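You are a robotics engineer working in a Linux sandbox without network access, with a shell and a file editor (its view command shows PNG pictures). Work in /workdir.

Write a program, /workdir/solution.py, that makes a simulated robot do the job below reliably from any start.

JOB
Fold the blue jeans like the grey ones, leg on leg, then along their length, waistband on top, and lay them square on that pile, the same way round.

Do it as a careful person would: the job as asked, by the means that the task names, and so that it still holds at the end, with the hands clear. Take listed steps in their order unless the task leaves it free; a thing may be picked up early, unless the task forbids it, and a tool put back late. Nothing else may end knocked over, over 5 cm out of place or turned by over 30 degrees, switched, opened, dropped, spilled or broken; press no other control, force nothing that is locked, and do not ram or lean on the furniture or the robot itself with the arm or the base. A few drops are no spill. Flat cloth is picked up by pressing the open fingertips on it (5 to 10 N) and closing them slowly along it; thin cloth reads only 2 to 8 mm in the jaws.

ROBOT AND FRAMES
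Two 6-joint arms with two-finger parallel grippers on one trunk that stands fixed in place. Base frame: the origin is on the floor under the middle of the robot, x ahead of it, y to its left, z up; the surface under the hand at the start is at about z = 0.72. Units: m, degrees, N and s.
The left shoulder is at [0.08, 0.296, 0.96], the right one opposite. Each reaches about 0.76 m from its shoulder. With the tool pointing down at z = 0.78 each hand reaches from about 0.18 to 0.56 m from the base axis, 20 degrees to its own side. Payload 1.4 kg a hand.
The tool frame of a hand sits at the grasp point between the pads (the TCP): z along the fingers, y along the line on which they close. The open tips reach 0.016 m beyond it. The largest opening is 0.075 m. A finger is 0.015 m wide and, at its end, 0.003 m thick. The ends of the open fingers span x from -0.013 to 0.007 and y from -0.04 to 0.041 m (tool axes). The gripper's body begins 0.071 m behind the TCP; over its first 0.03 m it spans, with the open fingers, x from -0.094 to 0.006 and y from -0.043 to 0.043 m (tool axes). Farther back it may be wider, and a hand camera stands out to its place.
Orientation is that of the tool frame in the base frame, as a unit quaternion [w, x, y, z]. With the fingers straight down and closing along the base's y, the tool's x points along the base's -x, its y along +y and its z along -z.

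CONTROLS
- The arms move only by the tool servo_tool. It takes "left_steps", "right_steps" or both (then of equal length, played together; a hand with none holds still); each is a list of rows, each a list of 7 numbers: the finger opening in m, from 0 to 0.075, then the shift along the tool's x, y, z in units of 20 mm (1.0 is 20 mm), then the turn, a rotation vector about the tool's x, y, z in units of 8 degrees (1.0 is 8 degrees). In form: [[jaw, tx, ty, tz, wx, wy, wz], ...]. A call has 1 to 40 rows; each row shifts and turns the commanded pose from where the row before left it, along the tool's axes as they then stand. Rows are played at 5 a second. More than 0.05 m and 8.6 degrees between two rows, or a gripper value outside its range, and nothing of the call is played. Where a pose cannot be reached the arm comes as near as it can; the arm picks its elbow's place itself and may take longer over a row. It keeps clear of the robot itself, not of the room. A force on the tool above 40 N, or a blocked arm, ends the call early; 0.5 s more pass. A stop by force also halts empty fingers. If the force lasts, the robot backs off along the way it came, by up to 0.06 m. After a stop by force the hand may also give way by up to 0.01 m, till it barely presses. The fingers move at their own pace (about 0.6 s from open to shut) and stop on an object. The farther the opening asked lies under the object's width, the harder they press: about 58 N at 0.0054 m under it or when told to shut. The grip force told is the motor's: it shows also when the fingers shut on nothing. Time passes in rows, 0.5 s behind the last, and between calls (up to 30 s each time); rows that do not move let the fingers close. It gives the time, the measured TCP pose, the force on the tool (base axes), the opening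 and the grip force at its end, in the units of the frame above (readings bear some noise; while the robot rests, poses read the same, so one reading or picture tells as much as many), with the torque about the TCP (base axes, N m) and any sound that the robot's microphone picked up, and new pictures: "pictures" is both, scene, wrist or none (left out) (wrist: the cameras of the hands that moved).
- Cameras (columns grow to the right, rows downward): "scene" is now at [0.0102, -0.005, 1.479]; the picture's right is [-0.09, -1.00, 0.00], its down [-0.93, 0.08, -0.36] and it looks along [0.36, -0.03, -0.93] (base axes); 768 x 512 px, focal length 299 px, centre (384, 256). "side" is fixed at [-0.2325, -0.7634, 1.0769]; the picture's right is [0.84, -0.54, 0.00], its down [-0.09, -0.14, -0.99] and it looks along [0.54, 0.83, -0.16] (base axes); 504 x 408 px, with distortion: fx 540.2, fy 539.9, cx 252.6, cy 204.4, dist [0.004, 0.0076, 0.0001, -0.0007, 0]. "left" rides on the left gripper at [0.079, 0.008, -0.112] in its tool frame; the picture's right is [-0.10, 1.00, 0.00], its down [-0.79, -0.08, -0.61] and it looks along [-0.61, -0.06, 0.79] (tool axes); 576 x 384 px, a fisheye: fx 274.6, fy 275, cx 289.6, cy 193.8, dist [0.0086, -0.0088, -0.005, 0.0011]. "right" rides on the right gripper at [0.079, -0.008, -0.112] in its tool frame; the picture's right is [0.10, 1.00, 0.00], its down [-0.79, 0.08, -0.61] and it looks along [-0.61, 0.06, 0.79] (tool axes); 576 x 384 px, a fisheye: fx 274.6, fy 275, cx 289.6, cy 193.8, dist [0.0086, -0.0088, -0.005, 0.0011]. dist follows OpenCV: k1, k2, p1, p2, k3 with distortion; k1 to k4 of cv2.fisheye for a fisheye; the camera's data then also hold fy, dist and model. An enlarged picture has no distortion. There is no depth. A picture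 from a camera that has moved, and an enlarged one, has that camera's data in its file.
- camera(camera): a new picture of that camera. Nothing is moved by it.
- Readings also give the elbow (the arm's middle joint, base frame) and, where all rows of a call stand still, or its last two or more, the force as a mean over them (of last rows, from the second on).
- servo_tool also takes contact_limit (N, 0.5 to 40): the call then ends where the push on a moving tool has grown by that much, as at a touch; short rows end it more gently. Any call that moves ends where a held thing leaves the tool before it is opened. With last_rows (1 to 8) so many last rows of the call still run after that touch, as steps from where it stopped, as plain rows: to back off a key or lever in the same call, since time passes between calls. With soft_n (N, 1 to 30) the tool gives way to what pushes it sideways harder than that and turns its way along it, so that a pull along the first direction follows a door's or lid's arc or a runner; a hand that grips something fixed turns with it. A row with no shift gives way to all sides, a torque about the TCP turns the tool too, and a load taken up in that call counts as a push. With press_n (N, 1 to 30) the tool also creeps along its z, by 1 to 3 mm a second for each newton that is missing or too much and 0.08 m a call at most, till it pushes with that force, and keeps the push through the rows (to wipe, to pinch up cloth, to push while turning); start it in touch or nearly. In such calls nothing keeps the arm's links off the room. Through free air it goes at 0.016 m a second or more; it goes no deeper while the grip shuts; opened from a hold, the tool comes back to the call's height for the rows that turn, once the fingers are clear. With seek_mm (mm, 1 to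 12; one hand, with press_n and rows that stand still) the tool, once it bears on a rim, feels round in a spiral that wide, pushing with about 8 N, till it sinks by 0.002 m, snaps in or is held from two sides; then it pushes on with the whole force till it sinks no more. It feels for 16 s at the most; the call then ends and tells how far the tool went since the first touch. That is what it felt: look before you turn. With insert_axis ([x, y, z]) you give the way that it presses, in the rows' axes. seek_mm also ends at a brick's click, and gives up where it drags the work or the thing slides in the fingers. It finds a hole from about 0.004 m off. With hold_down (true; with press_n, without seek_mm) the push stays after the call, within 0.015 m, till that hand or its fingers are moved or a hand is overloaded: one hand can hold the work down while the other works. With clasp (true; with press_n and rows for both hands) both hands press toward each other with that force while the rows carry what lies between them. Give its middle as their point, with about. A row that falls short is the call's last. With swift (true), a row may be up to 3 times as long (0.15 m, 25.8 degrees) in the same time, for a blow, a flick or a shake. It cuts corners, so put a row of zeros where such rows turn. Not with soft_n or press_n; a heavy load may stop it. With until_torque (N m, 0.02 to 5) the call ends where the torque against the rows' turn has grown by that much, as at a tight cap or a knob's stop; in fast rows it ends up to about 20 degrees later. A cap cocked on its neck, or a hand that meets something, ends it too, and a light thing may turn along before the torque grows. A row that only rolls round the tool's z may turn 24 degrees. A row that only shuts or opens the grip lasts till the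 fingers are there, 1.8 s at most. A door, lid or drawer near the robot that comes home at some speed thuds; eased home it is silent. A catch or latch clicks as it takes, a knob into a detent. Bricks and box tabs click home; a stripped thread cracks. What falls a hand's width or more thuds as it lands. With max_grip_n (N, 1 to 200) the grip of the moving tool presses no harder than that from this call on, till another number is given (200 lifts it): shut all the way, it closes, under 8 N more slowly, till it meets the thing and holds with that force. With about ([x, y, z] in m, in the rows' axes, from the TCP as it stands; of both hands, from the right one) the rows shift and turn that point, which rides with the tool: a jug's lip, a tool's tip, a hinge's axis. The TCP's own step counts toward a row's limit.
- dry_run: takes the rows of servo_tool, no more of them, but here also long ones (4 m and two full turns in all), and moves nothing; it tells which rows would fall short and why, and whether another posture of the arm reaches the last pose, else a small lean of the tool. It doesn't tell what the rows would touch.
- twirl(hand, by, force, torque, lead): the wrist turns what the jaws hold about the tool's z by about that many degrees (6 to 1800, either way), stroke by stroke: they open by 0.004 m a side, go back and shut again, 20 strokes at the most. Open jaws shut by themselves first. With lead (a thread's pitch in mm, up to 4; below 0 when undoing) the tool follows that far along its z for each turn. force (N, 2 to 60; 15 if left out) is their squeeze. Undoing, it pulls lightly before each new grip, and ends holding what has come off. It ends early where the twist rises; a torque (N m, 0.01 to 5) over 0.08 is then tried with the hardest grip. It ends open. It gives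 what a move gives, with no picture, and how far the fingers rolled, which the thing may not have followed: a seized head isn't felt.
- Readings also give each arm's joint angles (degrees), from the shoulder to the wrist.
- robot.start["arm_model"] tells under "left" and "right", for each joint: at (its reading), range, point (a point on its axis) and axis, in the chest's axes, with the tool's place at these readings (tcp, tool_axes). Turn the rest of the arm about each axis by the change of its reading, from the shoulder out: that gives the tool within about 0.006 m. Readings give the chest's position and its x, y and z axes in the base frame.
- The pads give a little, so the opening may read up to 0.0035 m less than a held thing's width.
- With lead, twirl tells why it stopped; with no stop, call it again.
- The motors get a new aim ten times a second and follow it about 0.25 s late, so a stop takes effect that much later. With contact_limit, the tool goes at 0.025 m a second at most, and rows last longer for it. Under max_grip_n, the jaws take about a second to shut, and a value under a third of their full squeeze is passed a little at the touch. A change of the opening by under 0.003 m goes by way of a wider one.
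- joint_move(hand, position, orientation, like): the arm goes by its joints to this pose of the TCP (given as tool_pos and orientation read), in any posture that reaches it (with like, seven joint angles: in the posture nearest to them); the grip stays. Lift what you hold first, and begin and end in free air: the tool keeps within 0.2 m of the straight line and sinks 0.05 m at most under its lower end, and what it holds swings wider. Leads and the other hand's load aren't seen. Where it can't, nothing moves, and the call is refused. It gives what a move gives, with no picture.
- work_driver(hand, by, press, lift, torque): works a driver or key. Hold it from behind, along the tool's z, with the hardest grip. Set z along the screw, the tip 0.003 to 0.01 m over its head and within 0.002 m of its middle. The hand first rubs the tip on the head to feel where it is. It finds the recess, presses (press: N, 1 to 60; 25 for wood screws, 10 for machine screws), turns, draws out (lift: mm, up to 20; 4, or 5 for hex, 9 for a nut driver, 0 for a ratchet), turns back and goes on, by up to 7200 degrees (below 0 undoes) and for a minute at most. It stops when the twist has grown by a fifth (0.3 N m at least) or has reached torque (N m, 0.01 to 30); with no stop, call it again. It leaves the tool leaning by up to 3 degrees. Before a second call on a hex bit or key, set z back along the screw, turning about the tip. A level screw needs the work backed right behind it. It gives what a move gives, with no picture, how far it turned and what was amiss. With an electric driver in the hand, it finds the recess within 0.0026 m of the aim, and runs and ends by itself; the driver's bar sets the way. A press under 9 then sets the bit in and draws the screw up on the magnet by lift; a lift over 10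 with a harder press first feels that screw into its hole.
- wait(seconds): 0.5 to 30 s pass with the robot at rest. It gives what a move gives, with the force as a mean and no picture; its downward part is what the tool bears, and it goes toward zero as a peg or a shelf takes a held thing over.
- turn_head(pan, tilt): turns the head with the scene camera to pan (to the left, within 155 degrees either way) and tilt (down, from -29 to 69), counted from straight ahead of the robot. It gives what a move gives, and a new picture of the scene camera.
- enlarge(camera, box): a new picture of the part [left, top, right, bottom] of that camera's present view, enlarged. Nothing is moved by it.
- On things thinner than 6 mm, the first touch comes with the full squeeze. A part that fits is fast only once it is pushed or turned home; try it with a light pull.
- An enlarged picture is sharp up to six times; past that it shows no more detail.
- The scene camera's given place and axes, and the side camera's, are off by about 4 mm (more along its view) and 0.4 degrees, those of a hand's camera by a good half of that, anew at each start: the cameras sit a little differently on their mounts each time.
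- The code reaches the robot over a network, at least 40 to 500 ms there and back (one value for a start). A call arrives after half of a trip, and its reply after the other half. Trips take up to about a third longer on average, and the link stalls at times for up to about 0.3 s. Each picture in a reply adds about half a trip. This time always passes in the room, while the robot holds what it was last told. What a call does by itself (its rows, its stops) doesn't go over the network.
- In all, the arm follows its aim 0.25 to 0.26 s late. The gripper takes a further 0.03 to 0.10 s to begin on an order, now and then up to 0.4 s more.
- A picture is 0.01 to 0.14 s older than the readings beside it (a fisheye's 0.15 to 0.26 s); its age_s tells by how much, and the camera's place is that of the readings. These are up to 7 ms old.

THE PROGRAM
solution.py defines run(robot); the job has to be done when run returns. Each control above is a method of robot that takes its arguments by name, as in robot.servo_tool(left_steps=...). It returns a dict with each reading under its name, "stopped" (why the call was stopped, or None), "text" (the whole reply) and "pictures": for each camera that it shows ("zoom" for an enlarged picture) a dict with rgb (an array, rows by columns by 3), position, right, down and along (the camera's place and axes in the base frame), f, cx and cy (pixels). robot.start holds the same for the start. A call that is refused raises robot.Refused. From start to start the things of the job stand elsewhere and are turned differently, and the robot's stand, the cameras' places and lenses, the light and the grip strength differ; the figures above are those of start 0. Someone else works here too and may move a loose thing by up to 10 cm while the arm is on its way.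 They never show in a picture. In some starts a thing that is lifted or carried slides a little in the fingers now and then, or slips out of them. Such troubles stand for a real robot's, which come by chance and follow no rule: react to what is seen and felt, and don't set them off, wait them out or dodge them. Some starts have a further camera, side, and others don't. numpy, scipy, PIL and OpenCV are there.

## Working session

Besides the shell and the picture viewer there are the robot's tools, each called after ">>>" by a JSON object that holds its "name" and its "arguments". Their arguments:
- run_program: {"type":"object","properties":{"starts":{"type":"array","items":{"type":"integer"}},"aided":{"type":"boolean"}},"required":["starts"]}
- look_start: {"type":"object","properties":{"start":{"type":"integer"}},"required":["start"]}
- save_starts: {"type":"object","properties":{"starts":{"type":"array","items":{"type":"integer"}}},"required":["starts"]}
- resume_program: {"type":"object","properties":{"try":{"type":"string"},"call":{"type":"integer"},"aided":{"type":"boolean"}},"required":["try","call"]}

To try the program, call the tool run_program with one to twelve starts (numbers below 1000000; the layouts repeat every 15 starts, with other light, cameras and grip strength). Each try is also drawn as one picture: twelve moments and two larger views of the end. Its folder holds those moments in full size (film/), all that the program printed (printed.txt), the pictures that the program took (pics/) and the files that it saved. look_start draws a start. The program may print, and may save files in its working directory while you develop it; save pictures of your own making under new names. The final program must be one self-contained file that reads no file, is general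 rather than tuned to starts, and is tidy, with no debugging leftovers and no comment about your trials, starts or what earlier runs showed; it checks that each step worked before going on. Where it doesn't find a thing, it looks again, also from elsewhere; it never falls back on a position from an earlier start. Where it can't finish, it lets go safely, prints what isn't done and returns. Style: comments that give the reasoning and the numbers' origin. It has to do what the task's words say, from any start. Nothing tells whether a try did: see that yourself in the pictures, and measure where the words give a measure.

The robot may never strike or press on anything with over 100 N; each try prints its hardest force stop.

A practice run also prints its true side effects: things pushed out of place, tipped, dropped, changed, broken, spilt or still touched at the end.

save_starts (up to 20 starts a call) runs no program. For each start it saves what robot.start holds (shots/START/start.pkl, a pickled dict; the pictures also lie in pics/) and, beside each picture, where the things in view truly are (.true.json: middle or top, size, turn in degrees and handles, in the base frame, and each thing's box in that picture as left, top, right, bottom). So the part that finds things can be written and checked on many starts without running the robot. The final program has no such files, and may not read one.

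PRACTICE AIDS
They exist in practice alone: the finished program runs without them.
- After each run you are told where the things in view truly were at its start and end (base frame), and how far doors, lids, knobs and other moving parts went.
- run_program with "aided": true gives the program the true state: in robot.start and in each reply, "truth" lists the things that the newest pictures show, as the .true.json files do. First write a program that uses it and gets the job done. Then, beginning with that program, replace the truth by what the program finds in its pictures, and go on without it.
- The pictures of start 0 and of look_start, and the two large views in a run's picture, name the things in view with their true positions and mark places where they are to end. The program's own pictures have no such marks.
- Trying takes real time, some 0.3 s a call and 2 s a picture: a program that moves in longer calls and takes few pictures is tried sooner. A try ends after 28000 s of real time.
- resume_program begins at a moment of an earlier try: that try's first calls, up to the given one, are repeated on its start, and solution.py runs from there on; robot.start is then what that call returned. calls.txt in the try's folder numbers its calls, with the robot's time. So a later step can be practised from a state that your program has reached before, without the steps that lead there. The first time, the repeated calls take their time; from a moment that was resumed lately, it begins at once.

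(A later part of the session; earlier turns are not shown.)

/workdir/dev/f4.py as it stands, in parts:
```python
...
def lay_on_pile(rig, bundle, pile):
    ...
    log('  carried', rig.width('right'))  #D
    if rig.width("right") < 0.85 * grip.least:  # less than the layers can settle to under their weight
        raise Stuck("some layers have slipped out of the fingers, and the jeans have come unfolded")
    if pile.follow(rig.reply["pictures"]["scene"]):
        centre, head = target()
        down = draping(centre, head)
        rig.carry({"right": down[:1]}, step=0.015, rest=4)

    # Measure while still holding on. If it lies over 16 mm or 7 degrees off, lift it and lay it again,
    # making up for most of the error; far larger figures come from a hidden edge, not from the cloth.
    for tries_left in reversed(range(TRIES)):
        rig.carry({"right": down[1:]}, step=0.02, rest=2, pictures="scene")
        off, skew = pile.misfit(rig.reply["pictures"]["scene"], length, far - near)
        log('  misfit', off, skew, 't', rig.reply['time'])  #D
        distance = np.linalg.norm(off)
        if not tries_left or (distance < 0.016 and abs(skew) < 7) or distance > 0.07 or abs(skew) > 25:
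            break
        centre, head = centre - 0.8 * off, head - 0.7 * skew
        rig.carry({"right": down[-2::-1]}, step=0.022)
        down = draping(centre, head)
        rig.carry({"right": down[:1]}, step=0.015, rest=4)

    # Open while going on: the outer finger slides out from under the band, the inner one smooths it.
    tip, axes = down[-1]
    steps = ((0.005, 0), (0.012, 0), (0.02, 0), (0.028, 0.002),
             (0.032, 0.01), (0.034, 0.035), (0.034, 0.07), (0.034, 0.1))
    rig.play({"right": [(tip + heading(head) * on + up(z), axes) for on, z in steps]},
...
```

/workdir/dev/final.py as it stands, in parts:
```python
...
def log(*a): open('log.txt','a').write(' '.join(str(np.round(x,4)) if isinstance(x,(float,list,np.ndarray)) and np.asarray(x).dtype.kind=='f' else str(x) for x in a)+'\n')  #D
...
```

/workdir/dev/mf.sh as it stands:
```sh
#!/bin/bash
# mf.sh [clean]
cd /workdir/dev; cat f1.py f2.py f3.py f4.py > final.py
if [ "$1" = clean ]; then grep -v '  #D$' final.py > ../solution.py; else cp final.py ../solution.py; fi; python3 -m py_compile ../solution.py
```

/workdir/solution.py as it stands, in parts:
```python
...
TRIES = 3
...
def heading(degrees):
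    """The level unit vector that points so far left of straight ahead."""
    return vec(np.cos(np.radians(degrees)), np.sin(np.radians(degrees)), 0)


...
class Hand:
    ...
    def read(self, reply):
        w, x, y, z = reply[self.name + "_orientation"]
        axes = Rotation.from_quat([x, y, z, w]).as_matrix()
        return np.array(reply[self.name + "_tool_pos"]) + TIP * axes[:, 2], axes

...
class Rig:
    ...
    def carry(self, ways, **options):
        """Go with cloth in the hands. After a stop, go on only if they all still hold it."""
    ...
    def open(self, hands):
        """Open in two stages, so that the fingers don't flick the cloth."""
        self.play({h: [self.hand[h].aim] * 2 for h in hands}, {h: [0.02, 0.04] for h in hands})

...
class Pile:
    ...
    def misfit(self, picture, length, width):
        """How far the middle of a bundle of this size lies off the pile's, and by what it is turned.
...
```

```bash
cd /workdir/dev && grep -n "^class \|^def \|    def " f1.py f2.py f3.py; sed -n '/^class Hand/,/^def search/p' f1.py f2.py f3.py | head -260
```

```text
f1.py:26:class Again(Exception):
f1.py:30:class Stuck(Exception):
f1.py:34:def log(*a): open('log.txt','a').write(' '.join(str(np.round(x,4)) if isinstance(x,(float,list,np.ndarray)) and np.asarray(x).dtype.kind=='f' else str(x) for x in a)+'\n')  #D
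f1.py:38:def vec(*values):
f1.py:42:def up(z):
f1.py:46:def level(v):
f1.py:50:def heading(degrees):
f1.py:55:def bearing(v):
f1.py:59:def turned(axes, about, degrees):
f1.py:63:def downward(yaw):
f1.py:68:def leaned(axes, degrees, toward):
f1.py:73:def yaw_and_lean(axes, near):
f1.py:82:def turn_between(a, b):
f1.py:86:def blend(a, b, share):
f1.py:92:class Arm:
f1.py:98:    def __init__(self, start, hand):
f1.py:111:    def azimuth(self, point):
f1.py:114:    def forward(self, q):
f1.py:127:    def inverse(self, tip, axes, q=None, elbow=ELBOW):
f1.py:159:    def reach(self, tip, axes, toward=None, most=44, elbow=55):
f1.py:174:    def pose(self, tip, axes, *args, **kwargs):
f1.py:178:class Hand:
f1.py:186:    def __init__(self, start, name):
f1.py:191:    def read(self, reply):
f1.py:196:    def restart(self, reply):
f1.py:202:    def command(self, pose, push):
f1.py:211:    def offset(self, pose):
f1.py:217:    def rows(self, pose, count):
f1.py:227:class Rig:
f1.py:230:    def __init__(self, robot):
f1.py:236:    def tip(self, h):
f1.py:239:    def width(self, h):
f1.py:242:    def holds(self, h):
f1.py:245:    def play(self, paths, jaws=None, pushes=None, pictures=None):
f1.py:270:    def go(self, ways, step=0.035, rest=0, pictures=None):
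f1.py:290:    def carry(self, ways, **options):
f1.py:303:    def open(self, hands):
f1.py:307:    def let_go(self, hands=HANDS):
f1.py:309:        def at_height(h, limit, z):
f1.py:321:    def gate(h):
f1.py:325:    def park(self, hands=HANDS):
f1.py:338:    def unpark(self, hands):
f1.py:344:    def picture(self, gaze=None):
f1.py:351:    def enlarge(self, view):
f2.py:18:def project(picture, points):
f2.py:31:def tints(picture, weights=(-1, 0, 1)):
f2.py:36:def tint_at(picture, points, weights=(-1, 0, 1)):
f2.py:43:def median(values):
f2.py:47:def wood_among(values):
f2.py:52:def morphed(mask, how, radius):
f2.py:57:def grown(mask, radius):
f2.py:61:def patches(mask, radius):
f2.py:67:def largest(mask, radius):
f2.py:71:def area_of(mask):
f2.py:75:class View:
f2.py:78:    def __init__(self, picture, z=TABLE + 0.008):
f2.py:89:    def jeans(self):
f2.py:95:def search(rig, finder, what):
f2.py:104:def look(rig, hands=HANDS):
f2.py:109:class Outline:
f2.py:112:    def __init__(self, mask, head):
f2.py:121:    def at(self, s, t, z=0.0):
f2.py:124:    def across(self, s, half=0.005):
f2.py:129:    def along(self, t):
f2.py:134:    def edges(self, first, last):
f2.py:139:    def aligned(self, first, last, far_share=0.0):
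f2.py:149:def spread_outline(mask):
f2.py:155:def legs_outline(mask, head):
f2.py:160:def edge_error(picture, point, way):
f2.py:172:def stitching(picture, origin, along, across, depth):
f2.py:191:def outer_seam(picture, jeans, s, depth):
f2.py:201:def turned_corner(picture, jeans):
f2.py:218:def waistband_seen(picture, end, head):
f2.py:233:class Pile:
f2.py:238:    def __init__(self, picture, mask, tint):
f2.py:258:    def find(cls, view):
f2.py:274:    def follow(self, picture):
f2.py:303:    def misfit(self, picture, length, width):
f3.py:3:class Grip:
f3.py:14:    def __init__(self, hold, way, opening, axes, edges, least, moves, most=JAW, roll=0, force=6, squeeze=6, bulge=0):
f3.py:23:    def centre(self, shut=0.0):
f3.py:28:    def rolled(self, axes, degrees):
f3.py:31:    def correct(self, reply, h, tip, axes, first):
f3.py:56:    def after_miss(self, width):
f3.py:69:def set_down(rig, grips):
f3.py:99:def shut_and_lift(rig, grips):
f3.py:115:def pick_up(rig, grips):
f3.py:133:def end_scoop(rig, h, jeans, t, sign, depth, opening, moves, flip=None, **options):
f3.py:138:    def axes(tip, rolled):  # a lean along the edge keeps the fingers square to it
f3.py:145:def release(rig, poses, ahead, opening, nudge):
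f3.py:156:def attempt(step, rig, *args, hands=HANDS):
f3.py:170:def seam_pleat(rig, h, jeans):
f3.py:185:    def axes(tip, rolled):  # leaning out, for the far seam lies beyond an upright hand's reach
f3.py:196:def fold_legs(rig, jeans):
f3.py:206:    def spot(h, t, z, outward=0.0):
f3.py:218:    def axes(h, tip, share):
f3.py:266:class Legs:
f3.py:276:    def __init__(self, rig, view, spread):
f3.py:287:    def shifts(self, **found):
f3.py:290:    def turned_back(self):
f3.py:296:    def short(self):
f3.py:302:    def pinched(self):
f3.py:313:def stroke_out(rig, edges):
f3.py:339:def draw_out(rig, edges):
f3.py:363:def leg_on_leg(rig):
class Hand:
    """Turns poses into rows for servo_tool, allowing for the soft joints."""

    # Each joint is a spring with friction. It stops short of its command by friction over
    # stiffness (degrees), and a push needs a further lead of torque over stiffness (N m / rad).
    FRICTION = vec(0.35, 1.35, 1.0, 1.2, 0.6, 1.0)
    STIFFNESS = vec(80, 80, 80, 20, 10, 10)

    def __init__(self, start, name):
        self.name, self.arm = name, Arm(start, name)
        self.jaw = min(start[name + "_gripper_width"], JAW)
        self.restart(start)

    def read(self, reply):
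        w, x, y, z = reply[self.name + "_orientation"]
        axes = Rotation.from_quat([x, y, z, w]).as_matrix()
        return np.array(reply[self.name + "_tool_pos"]) + TIP * axes[:, 2], axes

    def restart(self, reply):
        """At the start and after a stop, the robot counts rows from the measured pose."""
        self.aim = self.sent = self.read(reply)
        self.q = np.array(reply[self.name + "_joint angles"])[Arm.JOINTS]
        self.trail = np.zeros(6)

    def command(self, pose, push):
        """What to command so that the fingertips come to this pose and push down with this force."""
        q = self.arm.inverse(*pose, self.q)[0]
        self.trail = np.clip(self.trail + (q - self.q) / 0.3, -1, 1)  # friction turns with the joint
        self.q, self.aim = q, pose
        torque = -push * self.arm.forward(q)[2][2]
        lead = self.FRICTION * self.trail + np.degrees(torque / self.STIFFNESS)
        return self.arm.forward(np.clip(q + lead, self.arm.low + 1, self.arm.high - 1))[:2]

    def offset(self, pose):
        """From the last command to this one: the TCP's shift and the turn, in the tool's axes."""
        (tip, axes), (last_tip, last) = pose, self.sent
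        shift = tip - TIP * axes[:, 2] - (last_tip - TIP * last[:, 2])
        return shift @ last, np.degrees(turn_between(last, axes) @ last)

    def rows(self, pose, count):
        (tip, axes), rows = self.sent, []
        for share in np.arange(1, count + 1) / count:
            between = tip + (pose[0] - tip) * share, blend(axes, pose[1], share)
            shift, turn = self.offset(between)
            rows.append([float(self.jaw), *(shift / 0.02).tolist(), *(turn / 8).tolist()])
            self.sent = between
        return rows


class Rig:
    """Both arms and the head."""

    def __init__(self, robot):
        self.robot, self.reply = robot, robot.start
        self.hand = {h: Hand(robot.start, h) for h in HANDS}
        self.arm = {h: self.hand[h].arm for h in HANDS}
        self.parked, self.gaze = set(), None

    def tip(self, h):
        return self.hand[h].read(self.reply)[0]

    def width(self, h):
        return self.reply[h + "_gripper_width"]

    def holds(self, h):
        return self.hand[h].jaw == 0 and self.width(h) > 0.001  # half of the thinnest cloth

    def play(self, paths, jaws=None, pushes=None, pictures=None):
        """Play a pose, and if given an opening and a push, per row and hand. True if not stopped."""
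        rows = {h: [] for h in paths}
        for k, poses in enumerate(zip(*paths.values())):
            goals, count = {}, 1
            for h, pose in zip(paths, poses):
                hand = self.hand[h]
                hand.jaw = jaws[h][k] if jaws else hand.jaw
                goals[h] = hand.command(pose, pushes[h][k] if pushes else 0)
                shift, turn = map(np.linalg.norm, hand.offset(goals[h]))
                count = max(count, int(np.ceil(max(shift / 0.047, turn / 8.3))))  # a row's limits
            for h, goal in goals.items():
                rows[h] += self.hand[h].rows(goal, count)
        options = {"pictures": pictures} if pictures else {}
        for i in range(0, len(rows[h]), 40):
            steps = {h + "_steps": rows[h][i:i + 40] for h in rows}
            self.reply = self.robot.servo_tool(**steps, **options)
            short = [h for h in rows if self.reply["stopped"] or h + " hand out of reach" in self.reply["text"]]
            if short: log('   TEXT', str([l for l in self.reply['text'].split('\n') if 'stopped' in l or 'out of reach' in l])[:230])  #D
            for h in short:
                self.hand[h].restart(self.reply)
            if short:
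                return False
        return True

    def go(self, ways, step=0.035, rest=0, pictures=None):
        """Move hands together through their lists of poses, by step or 6.5 degrees a row at most.

        Yaw is counted from the arm's own azimuth, so the wrist never goes round by its stop.
        """
        marks, paths = {}, {h: [] for h in ways}
        for h, way in ways.items():
            poses = [self.hand[h].aim] + way
            marks[h] = np.array([np.r_[(tip, *yaw_and_lean(axes, self.arm[h].azimuth(tip)))] for tip, axes in poses])
        for k in range(len(way)):
            changes = {h: marks[h][k + 1] - marks[h][k] for h in ways}
            count = max(max(np.linalg.norm(c[:3]) / step, np.linalg.norm([c[3], *np.degrees(c[4:])]) / 6.5)
                        for c in changes.values())
            count = max(1, int(np.ceil(count - 1e-6)))
            for h in ways:
                for i in range(1, count + 1):
                    mark = marks[h][k] + changes[h] * i / count
                    paths[h].append((mark[:3], Rotation.from_rotvec(mark[4:]).as_matrix() @ downward(mark[3])))
        return self.play({h: path + path[-1:] * rest for h, path in paths.items()}, pictures=pictures)

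    def carry(self, ways, **options):
        """Go with cloth in the hands. After a stop, go on only if they all still hold it."""
        for _ in range(TRIES):
            arrived = self.go(ways, **options)
            if not all(map(self.holds, ways)):
                raise Again("the cloth slipped out of the fingers")
            if arrived:
                return
            h = next(iter(ways))
            passed = np.argmin([np.linalg.norm(tip - self.tip(h)) for tip, _ in ways[h]])
            ways = {h: way[min(passed + 1, len(way) - 1):] for h, way in ways.items()}
        raise Again("the arm was stopped on its way")

    def open(self, hands):
        """Open in two stages, so that the fingers don't flick the cloth."""
        self.play({h: [self.hand[h].aim] * 2 for h in hands}, {h: [0.02, 0.04] for h in hands})

    def let_go(self, hands=HANDS):
        """Lower what the hands hold to just over the pile's height, open them and lift them clear."""
        def at_height(h, limit, z):
            tip, axes = self.hand[h].aim
            return [self.arm[h].pose(level(tip) + up(limit(tip[2], z)), axes)]

        hands = [h for h in hands if h not in self.parked]
        if any(map(self.holds, hands)):
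            self.go({h: at_height(h, min, TABLE + 0.075) for h in hands if self.holds(h)}, step=0.02)
        if hands:
            self.open(hands)
            self.go({h: at_height(h, max, TABLE + 0.14) for h in hands}, step=0.02)

    @staticmethod
    def gate(h):
        """A pose high over the table's side, by which a hand leaves the work and comes back."""
        return vec(0.33, 0.45 * SIDE[h], 0.95), downward(30 * SIDE[h])

    def park(self, hands=HANDS):
        """Swing arms out beside the shoulders, where they hide neither the jeans nor the pile."""
        ways = {h: [self.gate(h), (vec(0.10, 0.58 * SIDE[h], 0.97), downward(75 * SIDE[h]))]
                for h in hands if h not in self.parked}
        for _ in range(TRIES):
            if not ways or self.go(ways):
                self.parked |= set(hands)
                return
            for h in ways:  # held up by the robot's own body: first straight away from it and up
                tip, axes = self.hand[h].aim
                self.go({h: [(tip + vec(0.05, 0, 0.04), axes)]})
        raise Stuck("the arms can't get out of the camera's way")

    def unpark(self, hands):
        ways = {h: [self.gate(h)] for h in hands if h in self.parked}
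        self.parked -= set(hands)
        if ways:
            self.go(ways)

    def picture(self, gaze=None):
        if gaze in (None, self.gaze):
            return self.robot.camera(camera="scene")["pictures"]["scene"]
        self.gaze = gaze
        self.robot.turn_head(pan=gaze[0], tilt=gaze[1])
        return self.picture()  # the turn's own picture may be older than the head's last motion

    def enlarge(self, view):
        """The jeans and 5 cm around them, sharp enough to show their stitches."""
        low, high = GRID[view.blue].min(0) - 0.05, GRID[view.blue].max(0) + 0.05
        corners = project(view.picture, [(x, y, TABLE + 0.02) for x in (low[0], high[0]) for y in (low[1], high[1])])
        size = np.array(view.picture["rgb"].shape[1::-1]) - 1
        box = np.r_[np.maximum(corners.min(0), 0), np.minimum(corners.max(0), size)]
        return self.robot.enlarge(camera="scene", box=box.astype(int).tolist())["pictures"]["zoom"]


# ------------------------------------------------------------------------------------------ seeing

# Pictures are resampled on a level map of everything within the arms' reach.
CELL = 0.002
GRID = np.stack(np.meshgrid(np.arange(0.1, 0.9, CELL), np.arange(-1.0, 0.8, CELL), [0.0], indexing="ij"), -1)[:, :, 0]

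# Colours are told by their tint, log(blue / red), which shading doesn't change. A colour cast adds
# the same to all tints, so they are counted from the wood's in the same picture: grey cloth lies
# 0.74 above it, blue denim 1.0. So the same figures serve as shares of the way from wood to denim.
NOT_WOOD = 0.4
GREY = 0.74
BLUE = 0.86  # halfway from grey to blue

# Pan and tilt: first the view that holds both the jeans and the pile, then views to either side.
GAZES = ((-5, 60), (-25, 55), (20, 55), (-45, 45), (0, 42))


def project(picture, points):
    rays = np.asarray(points, float) - picture["position"]
    x, y, z = (rays @ np.asarray(picture[axis]) for axis in ("right", "down", "along"))
    if picture.get("model") == "fisheye":
        radius = np.hypot(x, y) + 1e-12
        angle = np.arctan2(radius, z)
        scale = angle * np.polyval([*picture["dist"][::-1], 1], angle ** 2) / radius
    else:
        scale = 1 / np.maximum(z, 1e-6)
    return np.stack([picture["cx"] + picture["f"] * x * scale,
                     picture["cy"] + picture.get("fy", picture["f"]) * y * scale], -1)


def tints(picture, weights=(-1, 0, 1)):
    """Each pixel's tint, or another mix of its log colours. Adding 3 calms the grain in dark places."""
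    return np.log(cv2.GaussianBlur(picture["rgb"].astype(np.float32), (0, 0), 0.7) + 3) @ np.float32(weights)


def tint_at(picture, points, weights=(-1, 0, 1)):
    """The same at a 2-D array of points; NaN outside the picture."""
    pixels = project(picture, points).astype(np.float32) - 0.5
    return cv2.remap(tints(picture, weights), pixels[..., 0], pixels[..., 1], cv2.INTER_LINEAR,
                     borderValue=float("nan"))


def median(values):
    return np.median(values) if values.size else np.nan


def wood_among(values):
    """The wood's tint: the table is the warmest thing that fills a twentieth of a view."""
    return median(values[values < np.nanpercentile(values, 5) + 0.3])


def morphed(mask, how, radius):
    disc = cv2.getStructuringElement(cv2.MORPH_ELLIPSE, (2 * round(radius / CELL) + 1,) * 2)
    return cv2.morphologyEx(mask.astype(np.uint8), how, disc) > 0


def grown(mask, radius):
    return morphed(mask, cv2.MORPH_DILATE, radius)


def patches(mask, radius):
    """The mask's connected parts, largest first, without what is thinner than twice the radius."""
    count, labels = cv2.connectedComponents(morphed(mask, cv2.MORPH_OPEN, radius).astype(np.uint8), connectivity=4)
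    return (labels == i + 1 for i in np.argsort(-np.bincount(labels.ravel(), minlength=count)[1:]))


def largest(mask, radius):
    return next(patches(mask, radius), np.zeros_like(mask))


def area_of(mask):
    return mask.sum() * CELL ** 2


class View:
    """A scene picture mapped at the height z, and the blue jeans in it."""

    def __init__(self, picture, z=TABLE + 0.008):
```

```bash
cd /workdir/dev && python3 - <<'E'
s=open('f4.py').read()
old=s[s.index("    # Measure while still holding on."):s.index('        rig.carry({"right": down[-2::-1]}, step=0.022)')]
new='''    # Measure while still holding on. If it lies over 16 mm or 7 degrees off, lift it and lay it again;
    # far larger figures come from a hidden edge, not from the cloth. Make up for most of the error, but
    # for only half of it lengthwise, where the bundle answers a shift of the aim almost twice over.
    ahead = heading(pile.head)
    for tries_left in reversed(range(TRIES)):
        rig.carry({"right": down[1:]}, step=0.02, rest=2, pictures="scene")
        off, skew = pile.misfit(rig.reply["pictures"]["scene"], length, far - near)
        log('  misfit', off, skew, 't', rig.reply['time'])  #D
        off = off + 0.004 * ahead  # the finger that slides out will draw it on by about that much
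        distance = np.linalg.norm(off)
        if not tries_left or (distance < 0.016 and abs(skew) < 7) or distance > 0.07 or abs(skew) > 25:
            break
        lengthwise = ahead * (off @ ahead)
        centre, head = centre - 0.5 * lengthwise - 0.8 * (off - lengthwise), head - 0.7 * skew
'''
open('f4.py','w').write(s.replace(old,new))
E
./mf.sh clean; diff bak74/clean74.py ../solution.py; sed -n 1,36p ../solution.py; python3 -m pyflakes ../solution.py 2>&1 | head; grep -n -i "log(\|#D\|start [0-9]\|trial\|earlier\|debug" ../solution.py
```

```text
1288,1289c1288,1291
<     # Measure while still holding on. If it lies over 16 mm or 7 degrees off, lift it and lay it again,
<     # making up for most of the error; far larger figures come from a hidden edge, not from the cloth.
---
>     # Measure while still holding on. If it lies over 16 mm or 7 degrees off, lift it and lay it again;
>     # far larger figures come from a hidden edge, not from the cloth. Make up for most of the error, but
>     # for only half of it lengthwise, where the bundle answers a shift of the aim almost twice over.
>     ahead = heading(pile.head)
1292a1295
>         off = off + 0.004 * ahead  # the finger that slides out will draw it on by about that much
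1296c1299,1300
<         centre, head = centre - 0.8 * off, head - 0.7 * skew
---
>         lengthwise = ahead * (off @ ahead)
>         centre, head = centre - 0.5 * lengthwise - 0.8 * (off - lengthwise), head - 0.7 * skew
"""Fold the blue jeans like the grey pairs and lay them square on their pile.

The jeans lie across the table in front of the robot, waist to the left, the pile beyond the hems.
1. Both hands pinch the far outer seam and lay that leg on the near one. An edge that lies short is
   drawn out; one that stays turned back is stroked out, and so are the two pinched places.
2. The right hand folds the hems in and the left hand folds the waist over them. That gives thirds,
   as long as the grey pairs, with the waistband on top.
3. The right hand takes the bundle at the waistband, where one grip holds all its layers, lets it
   hang and drapes it onto the pile, with the waistband over the grey one.
Each step is measured in a picture before the next begins. Units are m, degrees and N, in the base
frame. A pose is a pair: the point between the fingertips, and the tool's axes as a matrix.
"""
import cv2
import numpy as np
from scipy.spatial.transform import Rotation

HANDS = ("left", "right")
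SIDE = {"left": 1, "right": -1}
TABLE = 0.72  # the work surface, as the task gives it
TIP = 0.016  # the fingertips reach this far beyond the TCP
JAW = 0.075  # the largest opening
NEAREST = 0.232  # the least x at which the gripper's body, leaned away, clears the robot's platform
TRIES = 3


    """A step went wrong in a way that a fresh look and another go may put right."""


class Stuck(Exception):
    """The job can't be finished."""


# ---------------------------------------------------------------------------------------- geometry

def vec(*values):
python3.13: No module named pyflakes
363:# Colours are told by their tint, log(blue / red), which shading doesn't change. A colour cast adds
389:    return np.log(cv2.GaussianBlur(picture["rgb"].astype(np.float32), (0, 0), 0.7) + 3) @ np.float32(weights)
```

```bash
cd /workdir/dev && grep -v '  #D$' f3.py; sed -n 75,232p f2.py | grep -v '  #D$'
```

```text
# ---------------------------------------------------------------------------------------- gripping

class Grip:
    """One hand's plan to pick up cloth at an edge.

    The inner fingertip is set down at hold, the outer one an opening further along the way out.
    edges lists (point, way out, tolerance) for the cloth's edges that the hand is set by.
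    axes(tip, rolled) gives the tool's axes at a place, with rolled applied to them.
    Unrolled, both fingers close along the cloth and pinch up a pleat. Rolled, it is a scoop: the
    outer finger slides over the table, under all layers, while the inner one comes down on them.
    A good grip's width lies between least and most; moves shift the place after each bad one.
    """

    def __init__(self, hold, way, opening, axes, edges, least, moves, most=JAW, roll=0, force=6, squeeze=6, bulge=0):
        self.hold, self.way, self.opening, self.axes, self.edges = hold, way, opening, axes, edges
        self.least, self.most, self.moves, self.roll, self.bulge = least, most, moves, roll, bulge
        self.force, self.squeeze = force, squeeze  # pushes on the cloth, before and while closing
        self.shift = np.zeros(3)  # what the hand's camera has added to the planned place
        self.offset = np.zeros(3)  # where the arm's readings put a point, less the scene camera's place
        self.trim, self.misses = 0.0, 0
        self.set, self.held = None, None  # the axes it was set down with; its pose once shut

    def centre(self, shut=0.0):
        """The planned point between the fingertips when they have closed by this share."""
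        half = self.opening / 2 * (1 - shut if self.roll else 1)
        return self.hold + half * (self.way * np.cos(np.radians(self.roll)) + up(np.sin(np.radians(self.roll))))

    def rolled(self, axes, degrees):
        return turned(axes, np.cross(up(1), self.way), degrees)

    def correct(self, reply, h, tip, axes, first):
        """Correct the roll by the torque; return the shift that the hand's picture asks for, or None."""
        drift = tip - self.centre()
        # A leaning finger touches with its heel, 7 mm from its middle, and the edge beside it bulges.
        touch = drift if self.roll else drift + 0.007 * axes[:, 0] + up(self.bulge)
        errors = [edge_error(reply["pictures"][h], point + touch, way) for point, way, _ in self.edges]
        if self.misses and not self.roll:
            errors[0] = min(errors[0], 0)  # a missed pleat has pushed the edge out; don't follow it
        fix = sum(error * way for error, (_, way, _) in zip(errors, self.edges))
        self.offset = level(drift + fix)
        # A finger on the table reads 2 to 4 mm under the planned height. If it reads above it, the
        # hand is truly lower than it reads and bears too hard to slide: come down again less far.
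        high = (drift - self.shift)[2] if self.roll else 0
        fix = fix + up(min(high + 0.003, 0.006) * (high > 0))
        # The wrist is up to 6 degrees off its reading. A pleat needs both fingers to bear alike (no
        # torque), a scoop the outer one (0.1 N m). One finger alone gives about 0.2 N m.
        torque = np.dot(reply[h + "_ft_torque"], np.cross(self.way, up(1)))
        trim = 12 * (max(0, 0.1 - torque) if self.roll else -torque)
        self.trim = np.clip(self.trim + trim, -7, 7)
        self.set = self.rolled(self.set, trim / 2)
        placed = all(abs(error) < tolerance for error, (_, _, tolerance) in zip(errors, self.edges))
        return None if placed and not (first and (abs(trim) > 1.5 or high > 0)) else fix

    def after_miss(self, width):
        """Try a little elsewhere, and harder if too little was caught; ask less from the third miss on."""
        move = self.moves[self.misses]
        self.misses += 1
        self.hold = self.hold + move
        self.edges = [(point + move - way * (move @ way), way, tolerance) for point, way, tolerance in self.edges]
        if width < self.least:
            self.force = min(self.force + 1, 6.5)  # friction adds up to 3 N: within the task's 10 N
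            self.squeeze = self.squeeze if self.roll else self.force
        if self.misses >= 3:
            self.least, self.most = max(0.002, 0.7 * self.least), self.most + 0.001


def set_down(rig, grips):
    """Press the open fingers on the cloth, and move them till the hands' cameras show them in place.

    Camera and fingers are rigid together, so this takes out the errors of the arm's readings and of
    the scene camera, and follows cloth that has been moved a little since it was seen.
    """
    for attempt in range(4):
        places = {h: grip.centre() + grip.shift for h, grip in grips.items()}
        for h, grip in grips.items():
            grip.set = grip.axes(places[h], lambda axes: grip.rolled(axes, grip.roll + grip.trim))
            rig.hand[h].jaw = grip.opening
        rig.go({h: [(places[h] + up(0.04), grips[h].set)] for h in grips}, step=0.014 if attempt else 0.035)
        heights, shares = (0.025, 0.014, 0.006, 0, 0, 0, 0), vec(0, 0, 0, 0, 0.6, 1, 1)
        paths = {h: [(places[h] + up(z), grips[h].set) for z in heights] for h in grips}
        if not rig.play(paths, pushes={h: shares * grips[h].force for h in grips}, pictures="wrist"):
            if attempt == 3:
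                raise Again("the fingers can't be set down")
            for grip in grips.values():
                grip.shift += up(0.003)
            continue
        fixes = {h: grip.correct(rig.reply, h, *rig.hand[h].read(rig.reply), not attempt) for h, grip in grips.items()}
        grips = {h: grip for h, grip in grips.items() if fixes[h] is not None}
        if not grips or attempt == 3:
            return
        for h, grip in grips.items():  # most of the way, since the edge gives a little under the finger
            grip.shift += 0.8 * fixes[h] * min(1, 0.03 / (np.linalg.norm(fixes[h]) + 1e-6))
            if np.linalg.norm(grip.shift) > 0.055:  # more than arm and camera can be off together
                raise Again("the cloth is not where it was seen")


def shut_and_lift(rig, grips):
    """Close at 3 cm a second and lift by 2 cm. A 0.3 mm tremble keeps the joints from sticking.

    If a finger catches on the table and stops the closing, the lift frees it and shuts the rest of the way.
    """
    count = int(np.ceil(max(grip.opening for grip in grips.values()) / 0.006))
    shares = np.r_[np.arange(1, count + 1) / count, 1, 1]
    paths = {h: [(grip.centre(share) + grip.shift + up(0.0003 * (k % 2)), grip.set) for k, share in enumerate(shares)]
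             for h, grip in grips.items()}
    rig.play(paths, {h: grip.opening * (1 - shares) for h, grip in grips.items()},
             {h: [grip.squeeze] * len(shares) for h, grip in grips.items()})
    for h, grip in grips.items():
        grip.held = paths[h][-1][0]
    rig.go({h: [(grip.held + up(0.02), grip.set)] for h, grip in grips.items()}, step=0.008, rest=1)


def pick_up(rig, grips):
    """Take the cloth with each hand. The opening tells how many layers it has: about 1 mm each."""
    rig.unpark(grips)
    while True:
        set_down(rig, grips)
        shut_and_lift(rig, grips)
        grips = {h: grip for h, grip in grips.items() if not grip.least <= rig.width(h) <= grip.most}
        if not grips:
            return
        for h, grip in grips.items():
            if grip.misses == len(grip.moves):
                raise Again("the fingers get no good grip on the cloth")
            grip.after_miss(rig.width(h))
        rig.open(grips)


def end_scoop(rig, h, jeans, t, sign, depth, opening, moves, flip=None, **options):
    """A scoop at t under the jeans' start (sign -1) or end (+1), that far in; moves as (deeper, along t)."""
    way, yaw = sign * jeans.S, jeans.head + 90
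    edge = jeans.at(jeans.along(t)[int(sign > 0)], t, 0.003)

    def axes(tip, rolled):  # a lean along the edge keeps the fingers square to it
        return rig.arm[h].reach(tip, rolled(downward(yaw + (flip or 0))), yaw if flip is None else None)[0]

    return Grip(edge - depth * way, way, opening, axes, [(edge, way, 0.005)],
                moves=[side * jeans.T - deeper * way for deeper, side in moves], force=4, **options)


def release(rig, poses, ahead, opening, nudge):
    """Open, go on ahead by nudge, which rolls out the edge that the grip had turned back, and rise."""
    count = max(1, int(np.ceil(nudge / 0.012)))
    steps = [(0.0005, 0), (0.001, 0), (0.0015, 0)]  # all but still while the fingers part
    steps += [(nudge * share, 0.003 * share) for share in np.arange(1, count + 1) / count]
    steps += [(nudge + 0.004, z) for z in (0.015, 0.04, 0.07)]
    jaws = [opening / 2] + [opening] * (len(steps) - 2) + [max(opening, 0.05)]
    rig.play({h: [(tip + ahead * on + up(z), axes) for on, z in steps] for h, (tip, axes) in poses.items()},
             {h: jaws for h in poses})


def attempt(step, rig, *args, hands=HANDS):
    """Do a step. If it goes wrong, let go; the look that follows decides what is left to do."""
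    try:
        step(rig, *args)
        return True
    except Again as reason:
        print("Looking again:", reason)
        rig.let_go(hands)
        return False


# -------------------------------------------------------------------------------- step 1: leg on leg

def seam_pleat(rig, h, jeans):
    """A pleat on the far outer seam: the left hand's just below the waistband, the right's at the hem."""
    sign = -SIDE[h]  # along s, toward this hand's end
    t = jeans.across(jeans.start + 0.02 if h == "left" else jeans.end - 0.025)[1] - 0.025
    end = jeans.along(t)[int(sign > 0)]
    yaw = jeans.head + 90
    if h == "left":  # 8 cm from the end both fingers are off the stiff waistband; the seam flares here
        s = end + 0.08
        yaw += np.degrees(np.arctan2(jeans.across(s + 0.02)[1] - jeans.across(s - 0.02)[1], 0.04))
        edge = jeans.at(s, jeans.across(s)[1], 0.003)
    else:  # 3.6 cm from the end the outer finger is 1 cm inside the hem
        s = end - 0.036
        edge = jeans.at(s, jeans.across(s - 0.01)[1], 0.003)
    out, way, opening = heading(yaw), heading(yaw - 90 * sign), 0.05

    def axes(tip, rolled):  # leaning out, for the far seam lies beyond an upright hand's reach
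        return rolled(rig.arm[h].reach(tip, leaned(downward(yaw), 20, yaw), yaw, 24)[0])

    # One finger's width inside the seam, a pleat takes the leg's front and back, over 2.8 mm. Less
    # is its front alone, or the seam slipping off: then go further in and away from the end.
    moves = [-a * out - b * way for a, b in ((0.003, 0.006), (0.003, 0.006), (-0.004, -0.008), (0.006, 0.006))]
    edges = [(edge, out, 0.004), (jeans.at(end, t, 0.003), sign * jeans.S, 0.008)]
    return Grip(edge - 0.016 * out - way * opening / 2, way, opening, axes, edges, 0.0028, moves,
                bulge=0.006 if h == "left" else 0.003)


def fold_legs(rig, jeans):
    """Take the far leg's outer seam and carry it over the jeans' middle line onto the near one."""
    middle = np.median(np.mean(jeans.edges(0.04, 0.96)[1:], axis=0))
    grips = {h: seam_pleat(rig, h, jeans) for h in HANDS}
    # Where each hand holds: along s, less the half of its pleat that the seam between them loses,
    # and from the middle line, to 1 cm inside the seam.
    place = {h: grip.edges[0][0] @ jeans.S + SIDE[h] * grip.opening / 2 for h, grip in grips.items()}
    span = {h: grip.edges[0][0] @ jeans.T - middle - 0.01 for h, grip in grips.items()}
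    pick_up(rig, grips)

    def spot(h, t, z, outward=0.0):
        return jeans.at(place[h] - SIDE[h] * outward, middle + t, z) + grips[h].offset

    # How far past the middle line each hand lands, with room left before the platform to draw the leg
    # taut. The seam ends ahead of the fingers by what they hold and by the cloth that rises to them.
    # Pinching may have dragged the jeans: their near edge, where the arms leave it in view, tells how far.
    now, draw, land = Outline(View(rig.picture()).blue, jeans.head), 0.018, {}
    for h, ahead, in_view in (("left", 0.05, vec(0.07, 0.1, 0.13)), ("right", 0.038, vec(0.5, 0.56, 0.62))):
        dragged = np.median([now.across(s)[0] - jeans.across(s)[0] for s in jeans.start + in_view])
        land[h] = min(span[h] - ahead - np.clip(dragged, -0.03, 0.05), spot(h, 0, 0)[0] - draw - NEAREST)

    def axes(h, tip, share):
        """On the way, each hand turns 45 degrees and leans inward, which twists the seam over with it.

        Till the platform is near it also leans further out, so that the seam hangs ahead of it.
        """
        start = grips[h].set
        lean = np.degrees(np.arcsin(start[0, 2]))
        final = leaned(downward(jeans.head + 90 - 45 * SIDE[h]), 20, -90 * SIDE[h])
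        between = blend(leaned(start, -lean, 0), final, min(1, 1.3 * share))
        room = np.clip((tip[0] - 0.27) / 0.0025, 0, 45)
        return rig.arm[h].reach(tip, leaned(between, min(room, lean + 30 * share), 0), 0)[0]

    # The waist is one piece with the near half, so the left hand keeps to a slightly slack circle
    # about the middle line. The leg is free below the crotch: the right hand goes lower and 4 cm
    # inward, which keeps the leg from being pulled off the table between the two hands.
    # The arc lists the left hand's angle on its circle, and the right's share of its span and its height.
    ways = {"left": [(spot("left", span["left"] - 0.02, 0.045, 0.01), grips["left"].set)],
            "right": [(spot("right", span["right"] - 0.022, 0.06, -0.04), grips["right"].set)]}
    arc = ((45, 0.61, 0.098), (70, 0.31, 0.115), (92, 0, 0.106),
           (110, -0.35, 0.089), (130, -0.65, 0.064), (152, -0.9, 0.038))
    for share, (angle, part, z) in zip(np.arange(1, 7) / 6, arc):
        radius = (span["left"] - 0.012) * (1 - share) + land["left"] * share
        across, height, _ = radius * heading(angle)
        tips = {"left": spot("left", across, 0.003 + 0.95 * height, 0.005),
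                "right": spot("right", part * (span if part > 0 else land)["right"], z, -0.04)}
        for h in HANDS:
            ways[h].append((tips[h], axes(h, tips[h], share)))
    final = {h: axes(h, spot(h, -land[h] - draw, 0.01), 1) for h in HANDS}
    for h, outward in (("left", 0.005), ("right", -0.04)):
        ways[h].append((spot(h, -land[h], 0.02, outward), final[h]))
    try:
        rig.carry({h: way[:2] for h, way in ways.items()}, step=0.025, rest=1)
        rig.carry({h: way[2:] for h, way in ways.items()}, step=0.025, rest=1)
    except Again:
        # Short of the top of the arc a dropped end falls back, so lay the other one back beside it.
        back = [h for h in HANDS if rig.holds(h) and rig.tip(h) @ jeans.T > middle - 0.04]
        for h in back:
            passed = [pose for pose in ways[h][::-1] if (pose[0] - rig.tip(h)) @ jeans.T > 0]
            rig.go({h: passed + [(grips[h].held + up(0.005), grips[h].set)]}, step=0.025)
        if back or not any(map(rig.holds, HANDS)):
            raise
    # Low over the near leg: stretch the seam between the hands, draw the leg taut, and set it down.
    for t, z, outward in ((0, 0.02, 0.013), (draw, 0.02, 0.013), (draw, 0.012, 0)):
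        poses = {h: (spot(h, -land[h] - t, z, outward), final[h]) for h in HANDS}
        rig.go({h: [poses[h]] for h in HANDS}, step=0.008, rest=int(outward > 0))
    release(rig, poses, -jeans.T, 0.04, 0)


class Legs:
    """A close look at the jeans leg on leg.

    Each method lists the places with one kind of flaw: for the hand on that side, a point on the near
    edge and the shift from there to the top leg's outer seam.
    """

    # Places from the waist, and how far in the seam is sought there: to 2 cm short of the other seams.
    HIP, THIGH, CALF = (0.16, 0.125), (0.27, 0.14), (0.54, 0.11)

    def __init__(self, rig, view, spread):
        self.outline, self.picture = legs_outline(view.blue, spread.head), rig.enlarge(view)
        self.hip, self.thigh, self.calf = (outer_seam(self.picture, self.outline, *place)
                                           for place in (self.HIP, self.THIGH, self.CALF))
        # A calf that merely lies short sticks out as far on the other side. The rest is turned back.
        one_leg = area_of(np.abs(spread.s - spread.start - self.CALF[0]) < 0.02) / 0.04 / 2
        sticks_out = np.ptp(self.outline.across(self.outline.start + self.CALF[0])) - one_leg
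        self.calf_turned = self.calf[1] - max(sticks_out, 0) > 0.025

    def shifts(self, **found):
        return {h: (seam[0], seam[1] * self.outline.T) for h, seam in found.items() if seam}

    def turned_back(self):
        """Up to 6 cm the hip has merely landed short. At the thigh the inseam may pass for the seam."""
        widest = self.thigh if self.thigh[1] > 0.06 else self.hip
        return self.shifts(left=turned_corner(self.picture, self.outline) or (self.hip[1] > 0.06 and widest),
                           right=self.calf_turned and self.calf)

    def short(self):
        """Over 2.5 cm short, where the stitches of a leg in place lie up to 1 cm inside the edge."""
        thigh = outer_seam(self.picture, self.outline, self.THIGH[0], 0.08)
        return self.shifts(left=thigh[1] > 0.025 and thigh,
                           right=self.calf[1] > 0.025 and not self.calf_turned and self.calf)

    def pinched(self):
        """What the fingers held has not turned over with the leg.

        It lies back by twice the grip's depth and bend: 6.5 cm below the band, 9 cm across the hem's corner.
        """
        jeans = self.outline
        pleat = jeans.at(jeans.start + 0.08, jeans.across(jeans.start + 0.08)[0])
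        corner = jeans.at(jeans.end - 0.01, jeans.across(jeans.end - 0.02)[0] + min(self.calf[1], 0.02))
        return {"left": (pleat, 0.065 * jeans.T), "right": (corner, 0.09 * heading(jeans.head + 125))}


def stroke_out(rig, edges):
    """Set nearly shut fingers just behind a turned-back edge and open them toward it.

    Rolled by 12 degrees, one finger pins the leg with 3 N while the other sweeps up and turns the
    edge over. An edge wider than the opening is pushed on from there, with the pin lifted.
    """
    roll, count, paths, jaws = 12, 6, {}, {}
    for h, (edge, inward) in edges.items():
        way, stroke = heading(bearing(-inward)), np.linalg.norm(inward) + 0.014  # a finger's width more
        slant = way * np.cos(np.radians(roll)) + up(np.sin(np.radians(roll)))
        start = level(edge - way * stroke) + up(TABLE + 0.005)
        azimuth = rig.arm[h].azimuth(start)
        yaw = azimuth + (bearing(way) - azimuth) % 180 - 90  # of two that would do, the easier for the wrist
        axes = rig.arm[h].reach(start + way * 0.04, leaned(downward(yaw), roll, bearing(way)), -90 * SIDE[h])[0]
        widest, further = min(JAW, stroke + 0.005), max(0, stroke - JAW - 0.012)
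        jaws[h] = [0.005] * 4 + list(np.linspace(0.005, widest, count + 1)) + [widest] * 5
        heights = [0.025, 0.012, 0.004] + [0] * (count + 3) + [0.006, 0.008, 0.025, 0.045]
        shares = [0] * (count + 6) + [0.3, 0.8, 1, 1]
        paths[h] = [(start + slant * jaw / 2 + way * further * share + up(z), axes)
                    for jaw, z, share in zip(jaws[h], heights, shares)]
        rig.hand[h].jaw = 0.005
    rig.unpark(edges)
    rig.go({h: [(path[0][0] + up(0.02), path[0][1])] for h, path in paths.items()})
    rig.play(paths, jaws, {h: [0, 0, 0, 1.5] + [3] * (count + 2) + [0] * 4 for h in edges})


def draw_out(rig, edges):
    """Pinch the top leg just inside its seam and draw it to the near edge, which pulls out its tucks.

    A 3 cm pleat takes one or two layers, 2 to 6 mm, and leaves the lower leg lying. So short a
    stretch may not buckle at all: then try half a finger further along the seam.
    """
    yaw = bearing(sum(inward for _, inward in edges.values()))
    out, along, upright = -heading(yaw), heading(yaw - 90), downward(yaw)
    opening, grips, ways = 0.03, {}, {}
    for h, (edge, inward) in edges.items():
        edge = level(edge) + up(TABLE + 0.003)
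        hold = edge + inward - out * 0.016 - along * opening / 2 + up(0.002)
        grips[h] = Grip(hold, along, opening, lambda tip, rolled, arm=rig.arm[h]: rolled(arm.reach(tip, upright)[0]),
                        [(edge, out, 0.008)], 0.0015, [0.008 * along - 0.003 * out] * 2, most=0.0065)
    pick_up(rig, grips)
    for h, grip in grips.items():  # the first centimetre only takes up the slack
        distance = min(np.linalg.norm(edges[h][1]) + 0.01, grip.held[0] - NEAREST)
        ways[h] = [rig.arm[h].pose(grip.held + out * distance * share + up(z), upright)
                   for share, z in ((0.5, 0.025), (1, 0.02), (1, 0.008))]
    rig.carry(ways, step=0.012, rest=1)
    release(rig, {h: way[-1] for h, way in ways.items()}, out, 0.03, 0)


def leg_on_leg(rig):
    """Returns the outline of the jeans with one leg on the other."""
    spread = jeans = spread_outline(look(rig).blue)
    waist, hems = (np.ptp(spread.across(s)) for s in (spread.start + 0.03, spread.end - 0.03))
    if waist > hems:  # spread legs stand wider than the waist
        raise Stuck("the jeans don't lie with their waist to the left")
    for _ in range(TRIES):
        attempt(fold_legs, rig, jeans)
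        view = look(rig)
        if area_of(view.blue) < 0.85 * spread.area:
            break
        jeans = spread_outline(view.blue)
    legs = Legs(rig, view, spread)
    if legs.outline.area > 0.65 * spread.area or legs.outline.length < 0.9 * spread.length:  # ideally 0.5 and 1
        raise Stuck("the legs don't lie on each other")
    for flaws, remedy, rounds in ((Legs.turned_back, stroke_out, TRIES), (Legs.short, draw_out, 2),
                                  (Legs.pinched, stroke_out, 1)):
        for _ in range(rounds):  # what these rounds leave ends up inside the bundle
            edges = flaws(legs)
            if not edges:
                break
            attempt(remedy, rig, edges)
            legs = Legs(rig, look(rig), spread)
    return legs.outline


class View:
    """A scene picture mapped at the height z, and the blue jeans in it."""

    def __init__(self, picture, z=TABLE + 0.008):
        self.picture = picture
        self.tint = tint_at(picture, GRID + up(z))
        self.wood = wood_among(self.tint)
        self.denim = median(self.tint[largest(self.tint > self.wood + BLUE, 0.006)])
        share = (self.tint - self.wood) / (self.denim - self.wood)  # cameras differ in saturation too
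        cloth = share > 0.5  # a blurred edge lies where the tint is halfway between those of its two sides
        # Plain denim without specks, joined up over the orange stitching, which is up to 3 cm wide.
        core = morphed(morphed(share > BLUE, cv2.MORPH_OPEN, 0.002), cv2.MORPH_CLOSE, 0.016)
        self.blue = largest(grown(largest(core & cloth, 0.006), 0.008) & cloth, 0.002)

    def jeans(self):
        """This view if it holds the whole of the jeans, which even folded cover over 0.02 m2."""
        cut_off = np.isnan(self.tint[grown(self.blue, 0.01)]).any()
        return self if area_of(self.blue) > 0.02 and not cut_off else None


def search(rig, finder, what):
    """What finder makes of a view; if that is nothing, the head looks from its other angles."""
    for gaze in GAZES:
        found = finder(View(rig.picture(gaze)))
        if found:
            return found
    raise Stuck(what + " can't be found")


def look(rig, hands=HANDS):
    rig.park(hands)
    return search(rig, View.jeans, "the blue jeans")


class Outline:
    """The jeans' outline in their own axes: s along them, from the waist; t across, away from the robot."""

    def __init__(self, mask, head):
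        if not mask.any():
            raise Again("the jeans are hidden")
        self.mask, self.head, self.area = mask, head, area_of(mask)
        self.S, self.T = heading(head), heading(head + 90)
        self.s, self.t = GRID[mask] @ self.S, GRID[mask] @ self.T
        self.start, self.end = np.percentile(self.s, [0.15, 99.85])  # without stray cells
        self.length = self.end - self.start

    def at(self, s, t, z=0.0):
        return s * self.S + t * self.T + up(TABLE + z)

    def across(self, s, half=0.005):
        """The near and the far edge at s."""
        away = np.abs(self.s - s)
        return np.percentile(self.t[away < away.min() + half], [0.5, 99.5])

    def along(self, t):
        """The two ends at t."""
        away = np.abs(self.t - t)
        return np.percentile(self.s[away < away.min() + 0.008], [0.2, 99.8])

    def edges(self, first, last):
        """Places s between two shares of the length, and the near and the far edge at each."""
        places = self.start + self.length * np.linspace(first, last, 18)
        return (places, *np.transpose([self.across(s) for s in places]))

    def aligned(self, first, last, far_share=0.0):
        """The outline with s along that part of its near edge; with far_share 0.5, along its middle."""
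        outline = self
        for _ in range(2):
            places, near, far = outline.edges(first, last)
            slope = np.polyfit(places, near + far_share * (far - near), 1)[0]
            outline = Outline(self.mask, outline.head + np.degrees(slope))
        return outline


def spread_outline(mask):
    """Jeans that lie spread out are symmetric about their long axis; s runs to the robot's right."""
    longest = np.linalg.eigh(np.cov(GRID[mask][:, :2].T))[1][:, 1]
    return Outline(mask, bearing(-longest * np.sign(longest[1]))).aligned(0.04, 0.96, 0.5)


def legs_outline(mask, head):
    """Below the hips, which take up the first third, the outer seam is straight."""
    return Outline(mask, head).aligned(0.45, 0.95)


def edge_error(picture, point, way):
    """By how much the cloth's edge lies beyond a point, going the way out; 5 cm either way at most."""
    steps, sideways = np.arange(-0.05, 0.05, 0.0005), np.linspace(-0.006, 0.006, 9)
    tint = tint_at(picture, point + steps[:, None, None] * way + sideways[:, None] * np.cross(up(1), way))
    tint -= wood_among(tints(picture))
    wood, denim = (np.mean(kind, axis=1) > 0.5 for kind in (tint < NOT_WOOD, tint > GREY))  # a finger is neither
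    if not wood.any():
        return steps[np.isfinite(tint[:, 0])].max(initial=0)  # it lies at least as far out as the picture goes
    wrong = np.cumsum(wood) - np.cumsum(denim)
    return steps[wrong == wrong.min()][-1]  # the cut that sorts the fewest wrongly


def stitching(picture, origin, along, across, depth):
    """For each mm of depth from origin, going across: how plainly a stitched line runs along there.

    The thread is orange, so its tint lies below that of the denim within 15 mm. A line has to run
    over most of 7 cm, at a slant of up to 20 degrees; it counts as seen from STITCHED up.
    """
    run, steps = np.arange(-0.035, 0.035, 0.001), np.arange(-0.02, depth + 0.02, 0.001)
    points = origin + run[:, None, None] * along + steps[:, None] * across
    tint = np.nan_to_num(tint_at(picture, points) - wood_among(tints(picture)))
    ground = cv2.medianBlur(np.clip(tint * 100, 0, 255).astype(np.uint8), 15) / 100
    thread = np.clip(ground - tint, 0, 0.2) * (ground > GREY)
    lines = [np.median([np.roll(row, -round(1000 * d * slant)) for row, d in zip(thread, run)], axis=0)
             for slant in np.arange(-0.35, 0.36, 0.025)]
    return np.max(lines, axis=0)[20:-20]


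STITCHED = 0.033  # about half of what a line shows in an enlarged picture; plain denim shows none


def outer_seam(picture, jeans, s, depth):
    """A point on the near edge at s from the waist, and how far inside it the top leg's seam lies."""
    run = np.linspace(-0.035, 0.025, 7)
    slope, near = np.polyfit(run, [jeans.across(jeans.start + s + d)[0] for d in run], 1)
    edge = jeans.at(jeans.start + s, near, 0.012)
    lines = stitching(picture, edge, jeans.S + slope * jeans.T, jeans.T, depth)
    return edge, 0.001 * lines.argmax() * (lines.max() > STITCHED)


def turned_corner(picture, jeans):
    """The same for the waist's corner, if it is turned back: its band's lines then slant by about 35 degrees.

    They are sought from 7 cm inside, past the outer seams, and the band's edge lies 2 cm behind them.
    """
    for s in (0.06, 0.045):
        near, far = jeans.across(jeans.start + s)
        origin = jeans.at(jeans.start + s, near + 0.07, 0.012)
        lines = stitching(picture, origin, heading(jeans.head + 35), jeans.T, max(far - near - 0.07, 0.01))
        if lines.max() > STITCHED:
            behind = min(near + 0.09 + 0.001 * lines.argmax(), far - 0.025)  # with room for a finger
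            near = jeans.across(jeans.start + 0.07)[0]
            return jeans.at(jeans.start + 0.07, near), behind - near
    return None


def waistband_seen(picture, end, head):
    """Whether a waistband lies on top at this end of a bundle.

    Its stitched lines are 14 mm apart. Two will do, for the third may droop out of sight over the end.
    """
    scores = []
    for side in (-0.03, 0, 0.03):
        origin = end + heading(head + 90) * side + heading(head) * 0.05
        lines = stitching(picture, origin, heading(head + 90), -heading(head), 0.16)
        loose = cv2.dilate(lines[None], np.ones((1, 7)))[0]  # creases and slopes change the spacing
        scores.append(np.minimum(lines[14:], loose[:-14]).max())
    return max(scores) > STITCHED
```

```bash
cd /workdir/dev && mkdir -p bak75 && cp f?.py bak75/ && cp ../solution.py bak75/clean75.py
```

```text
(no output)
```

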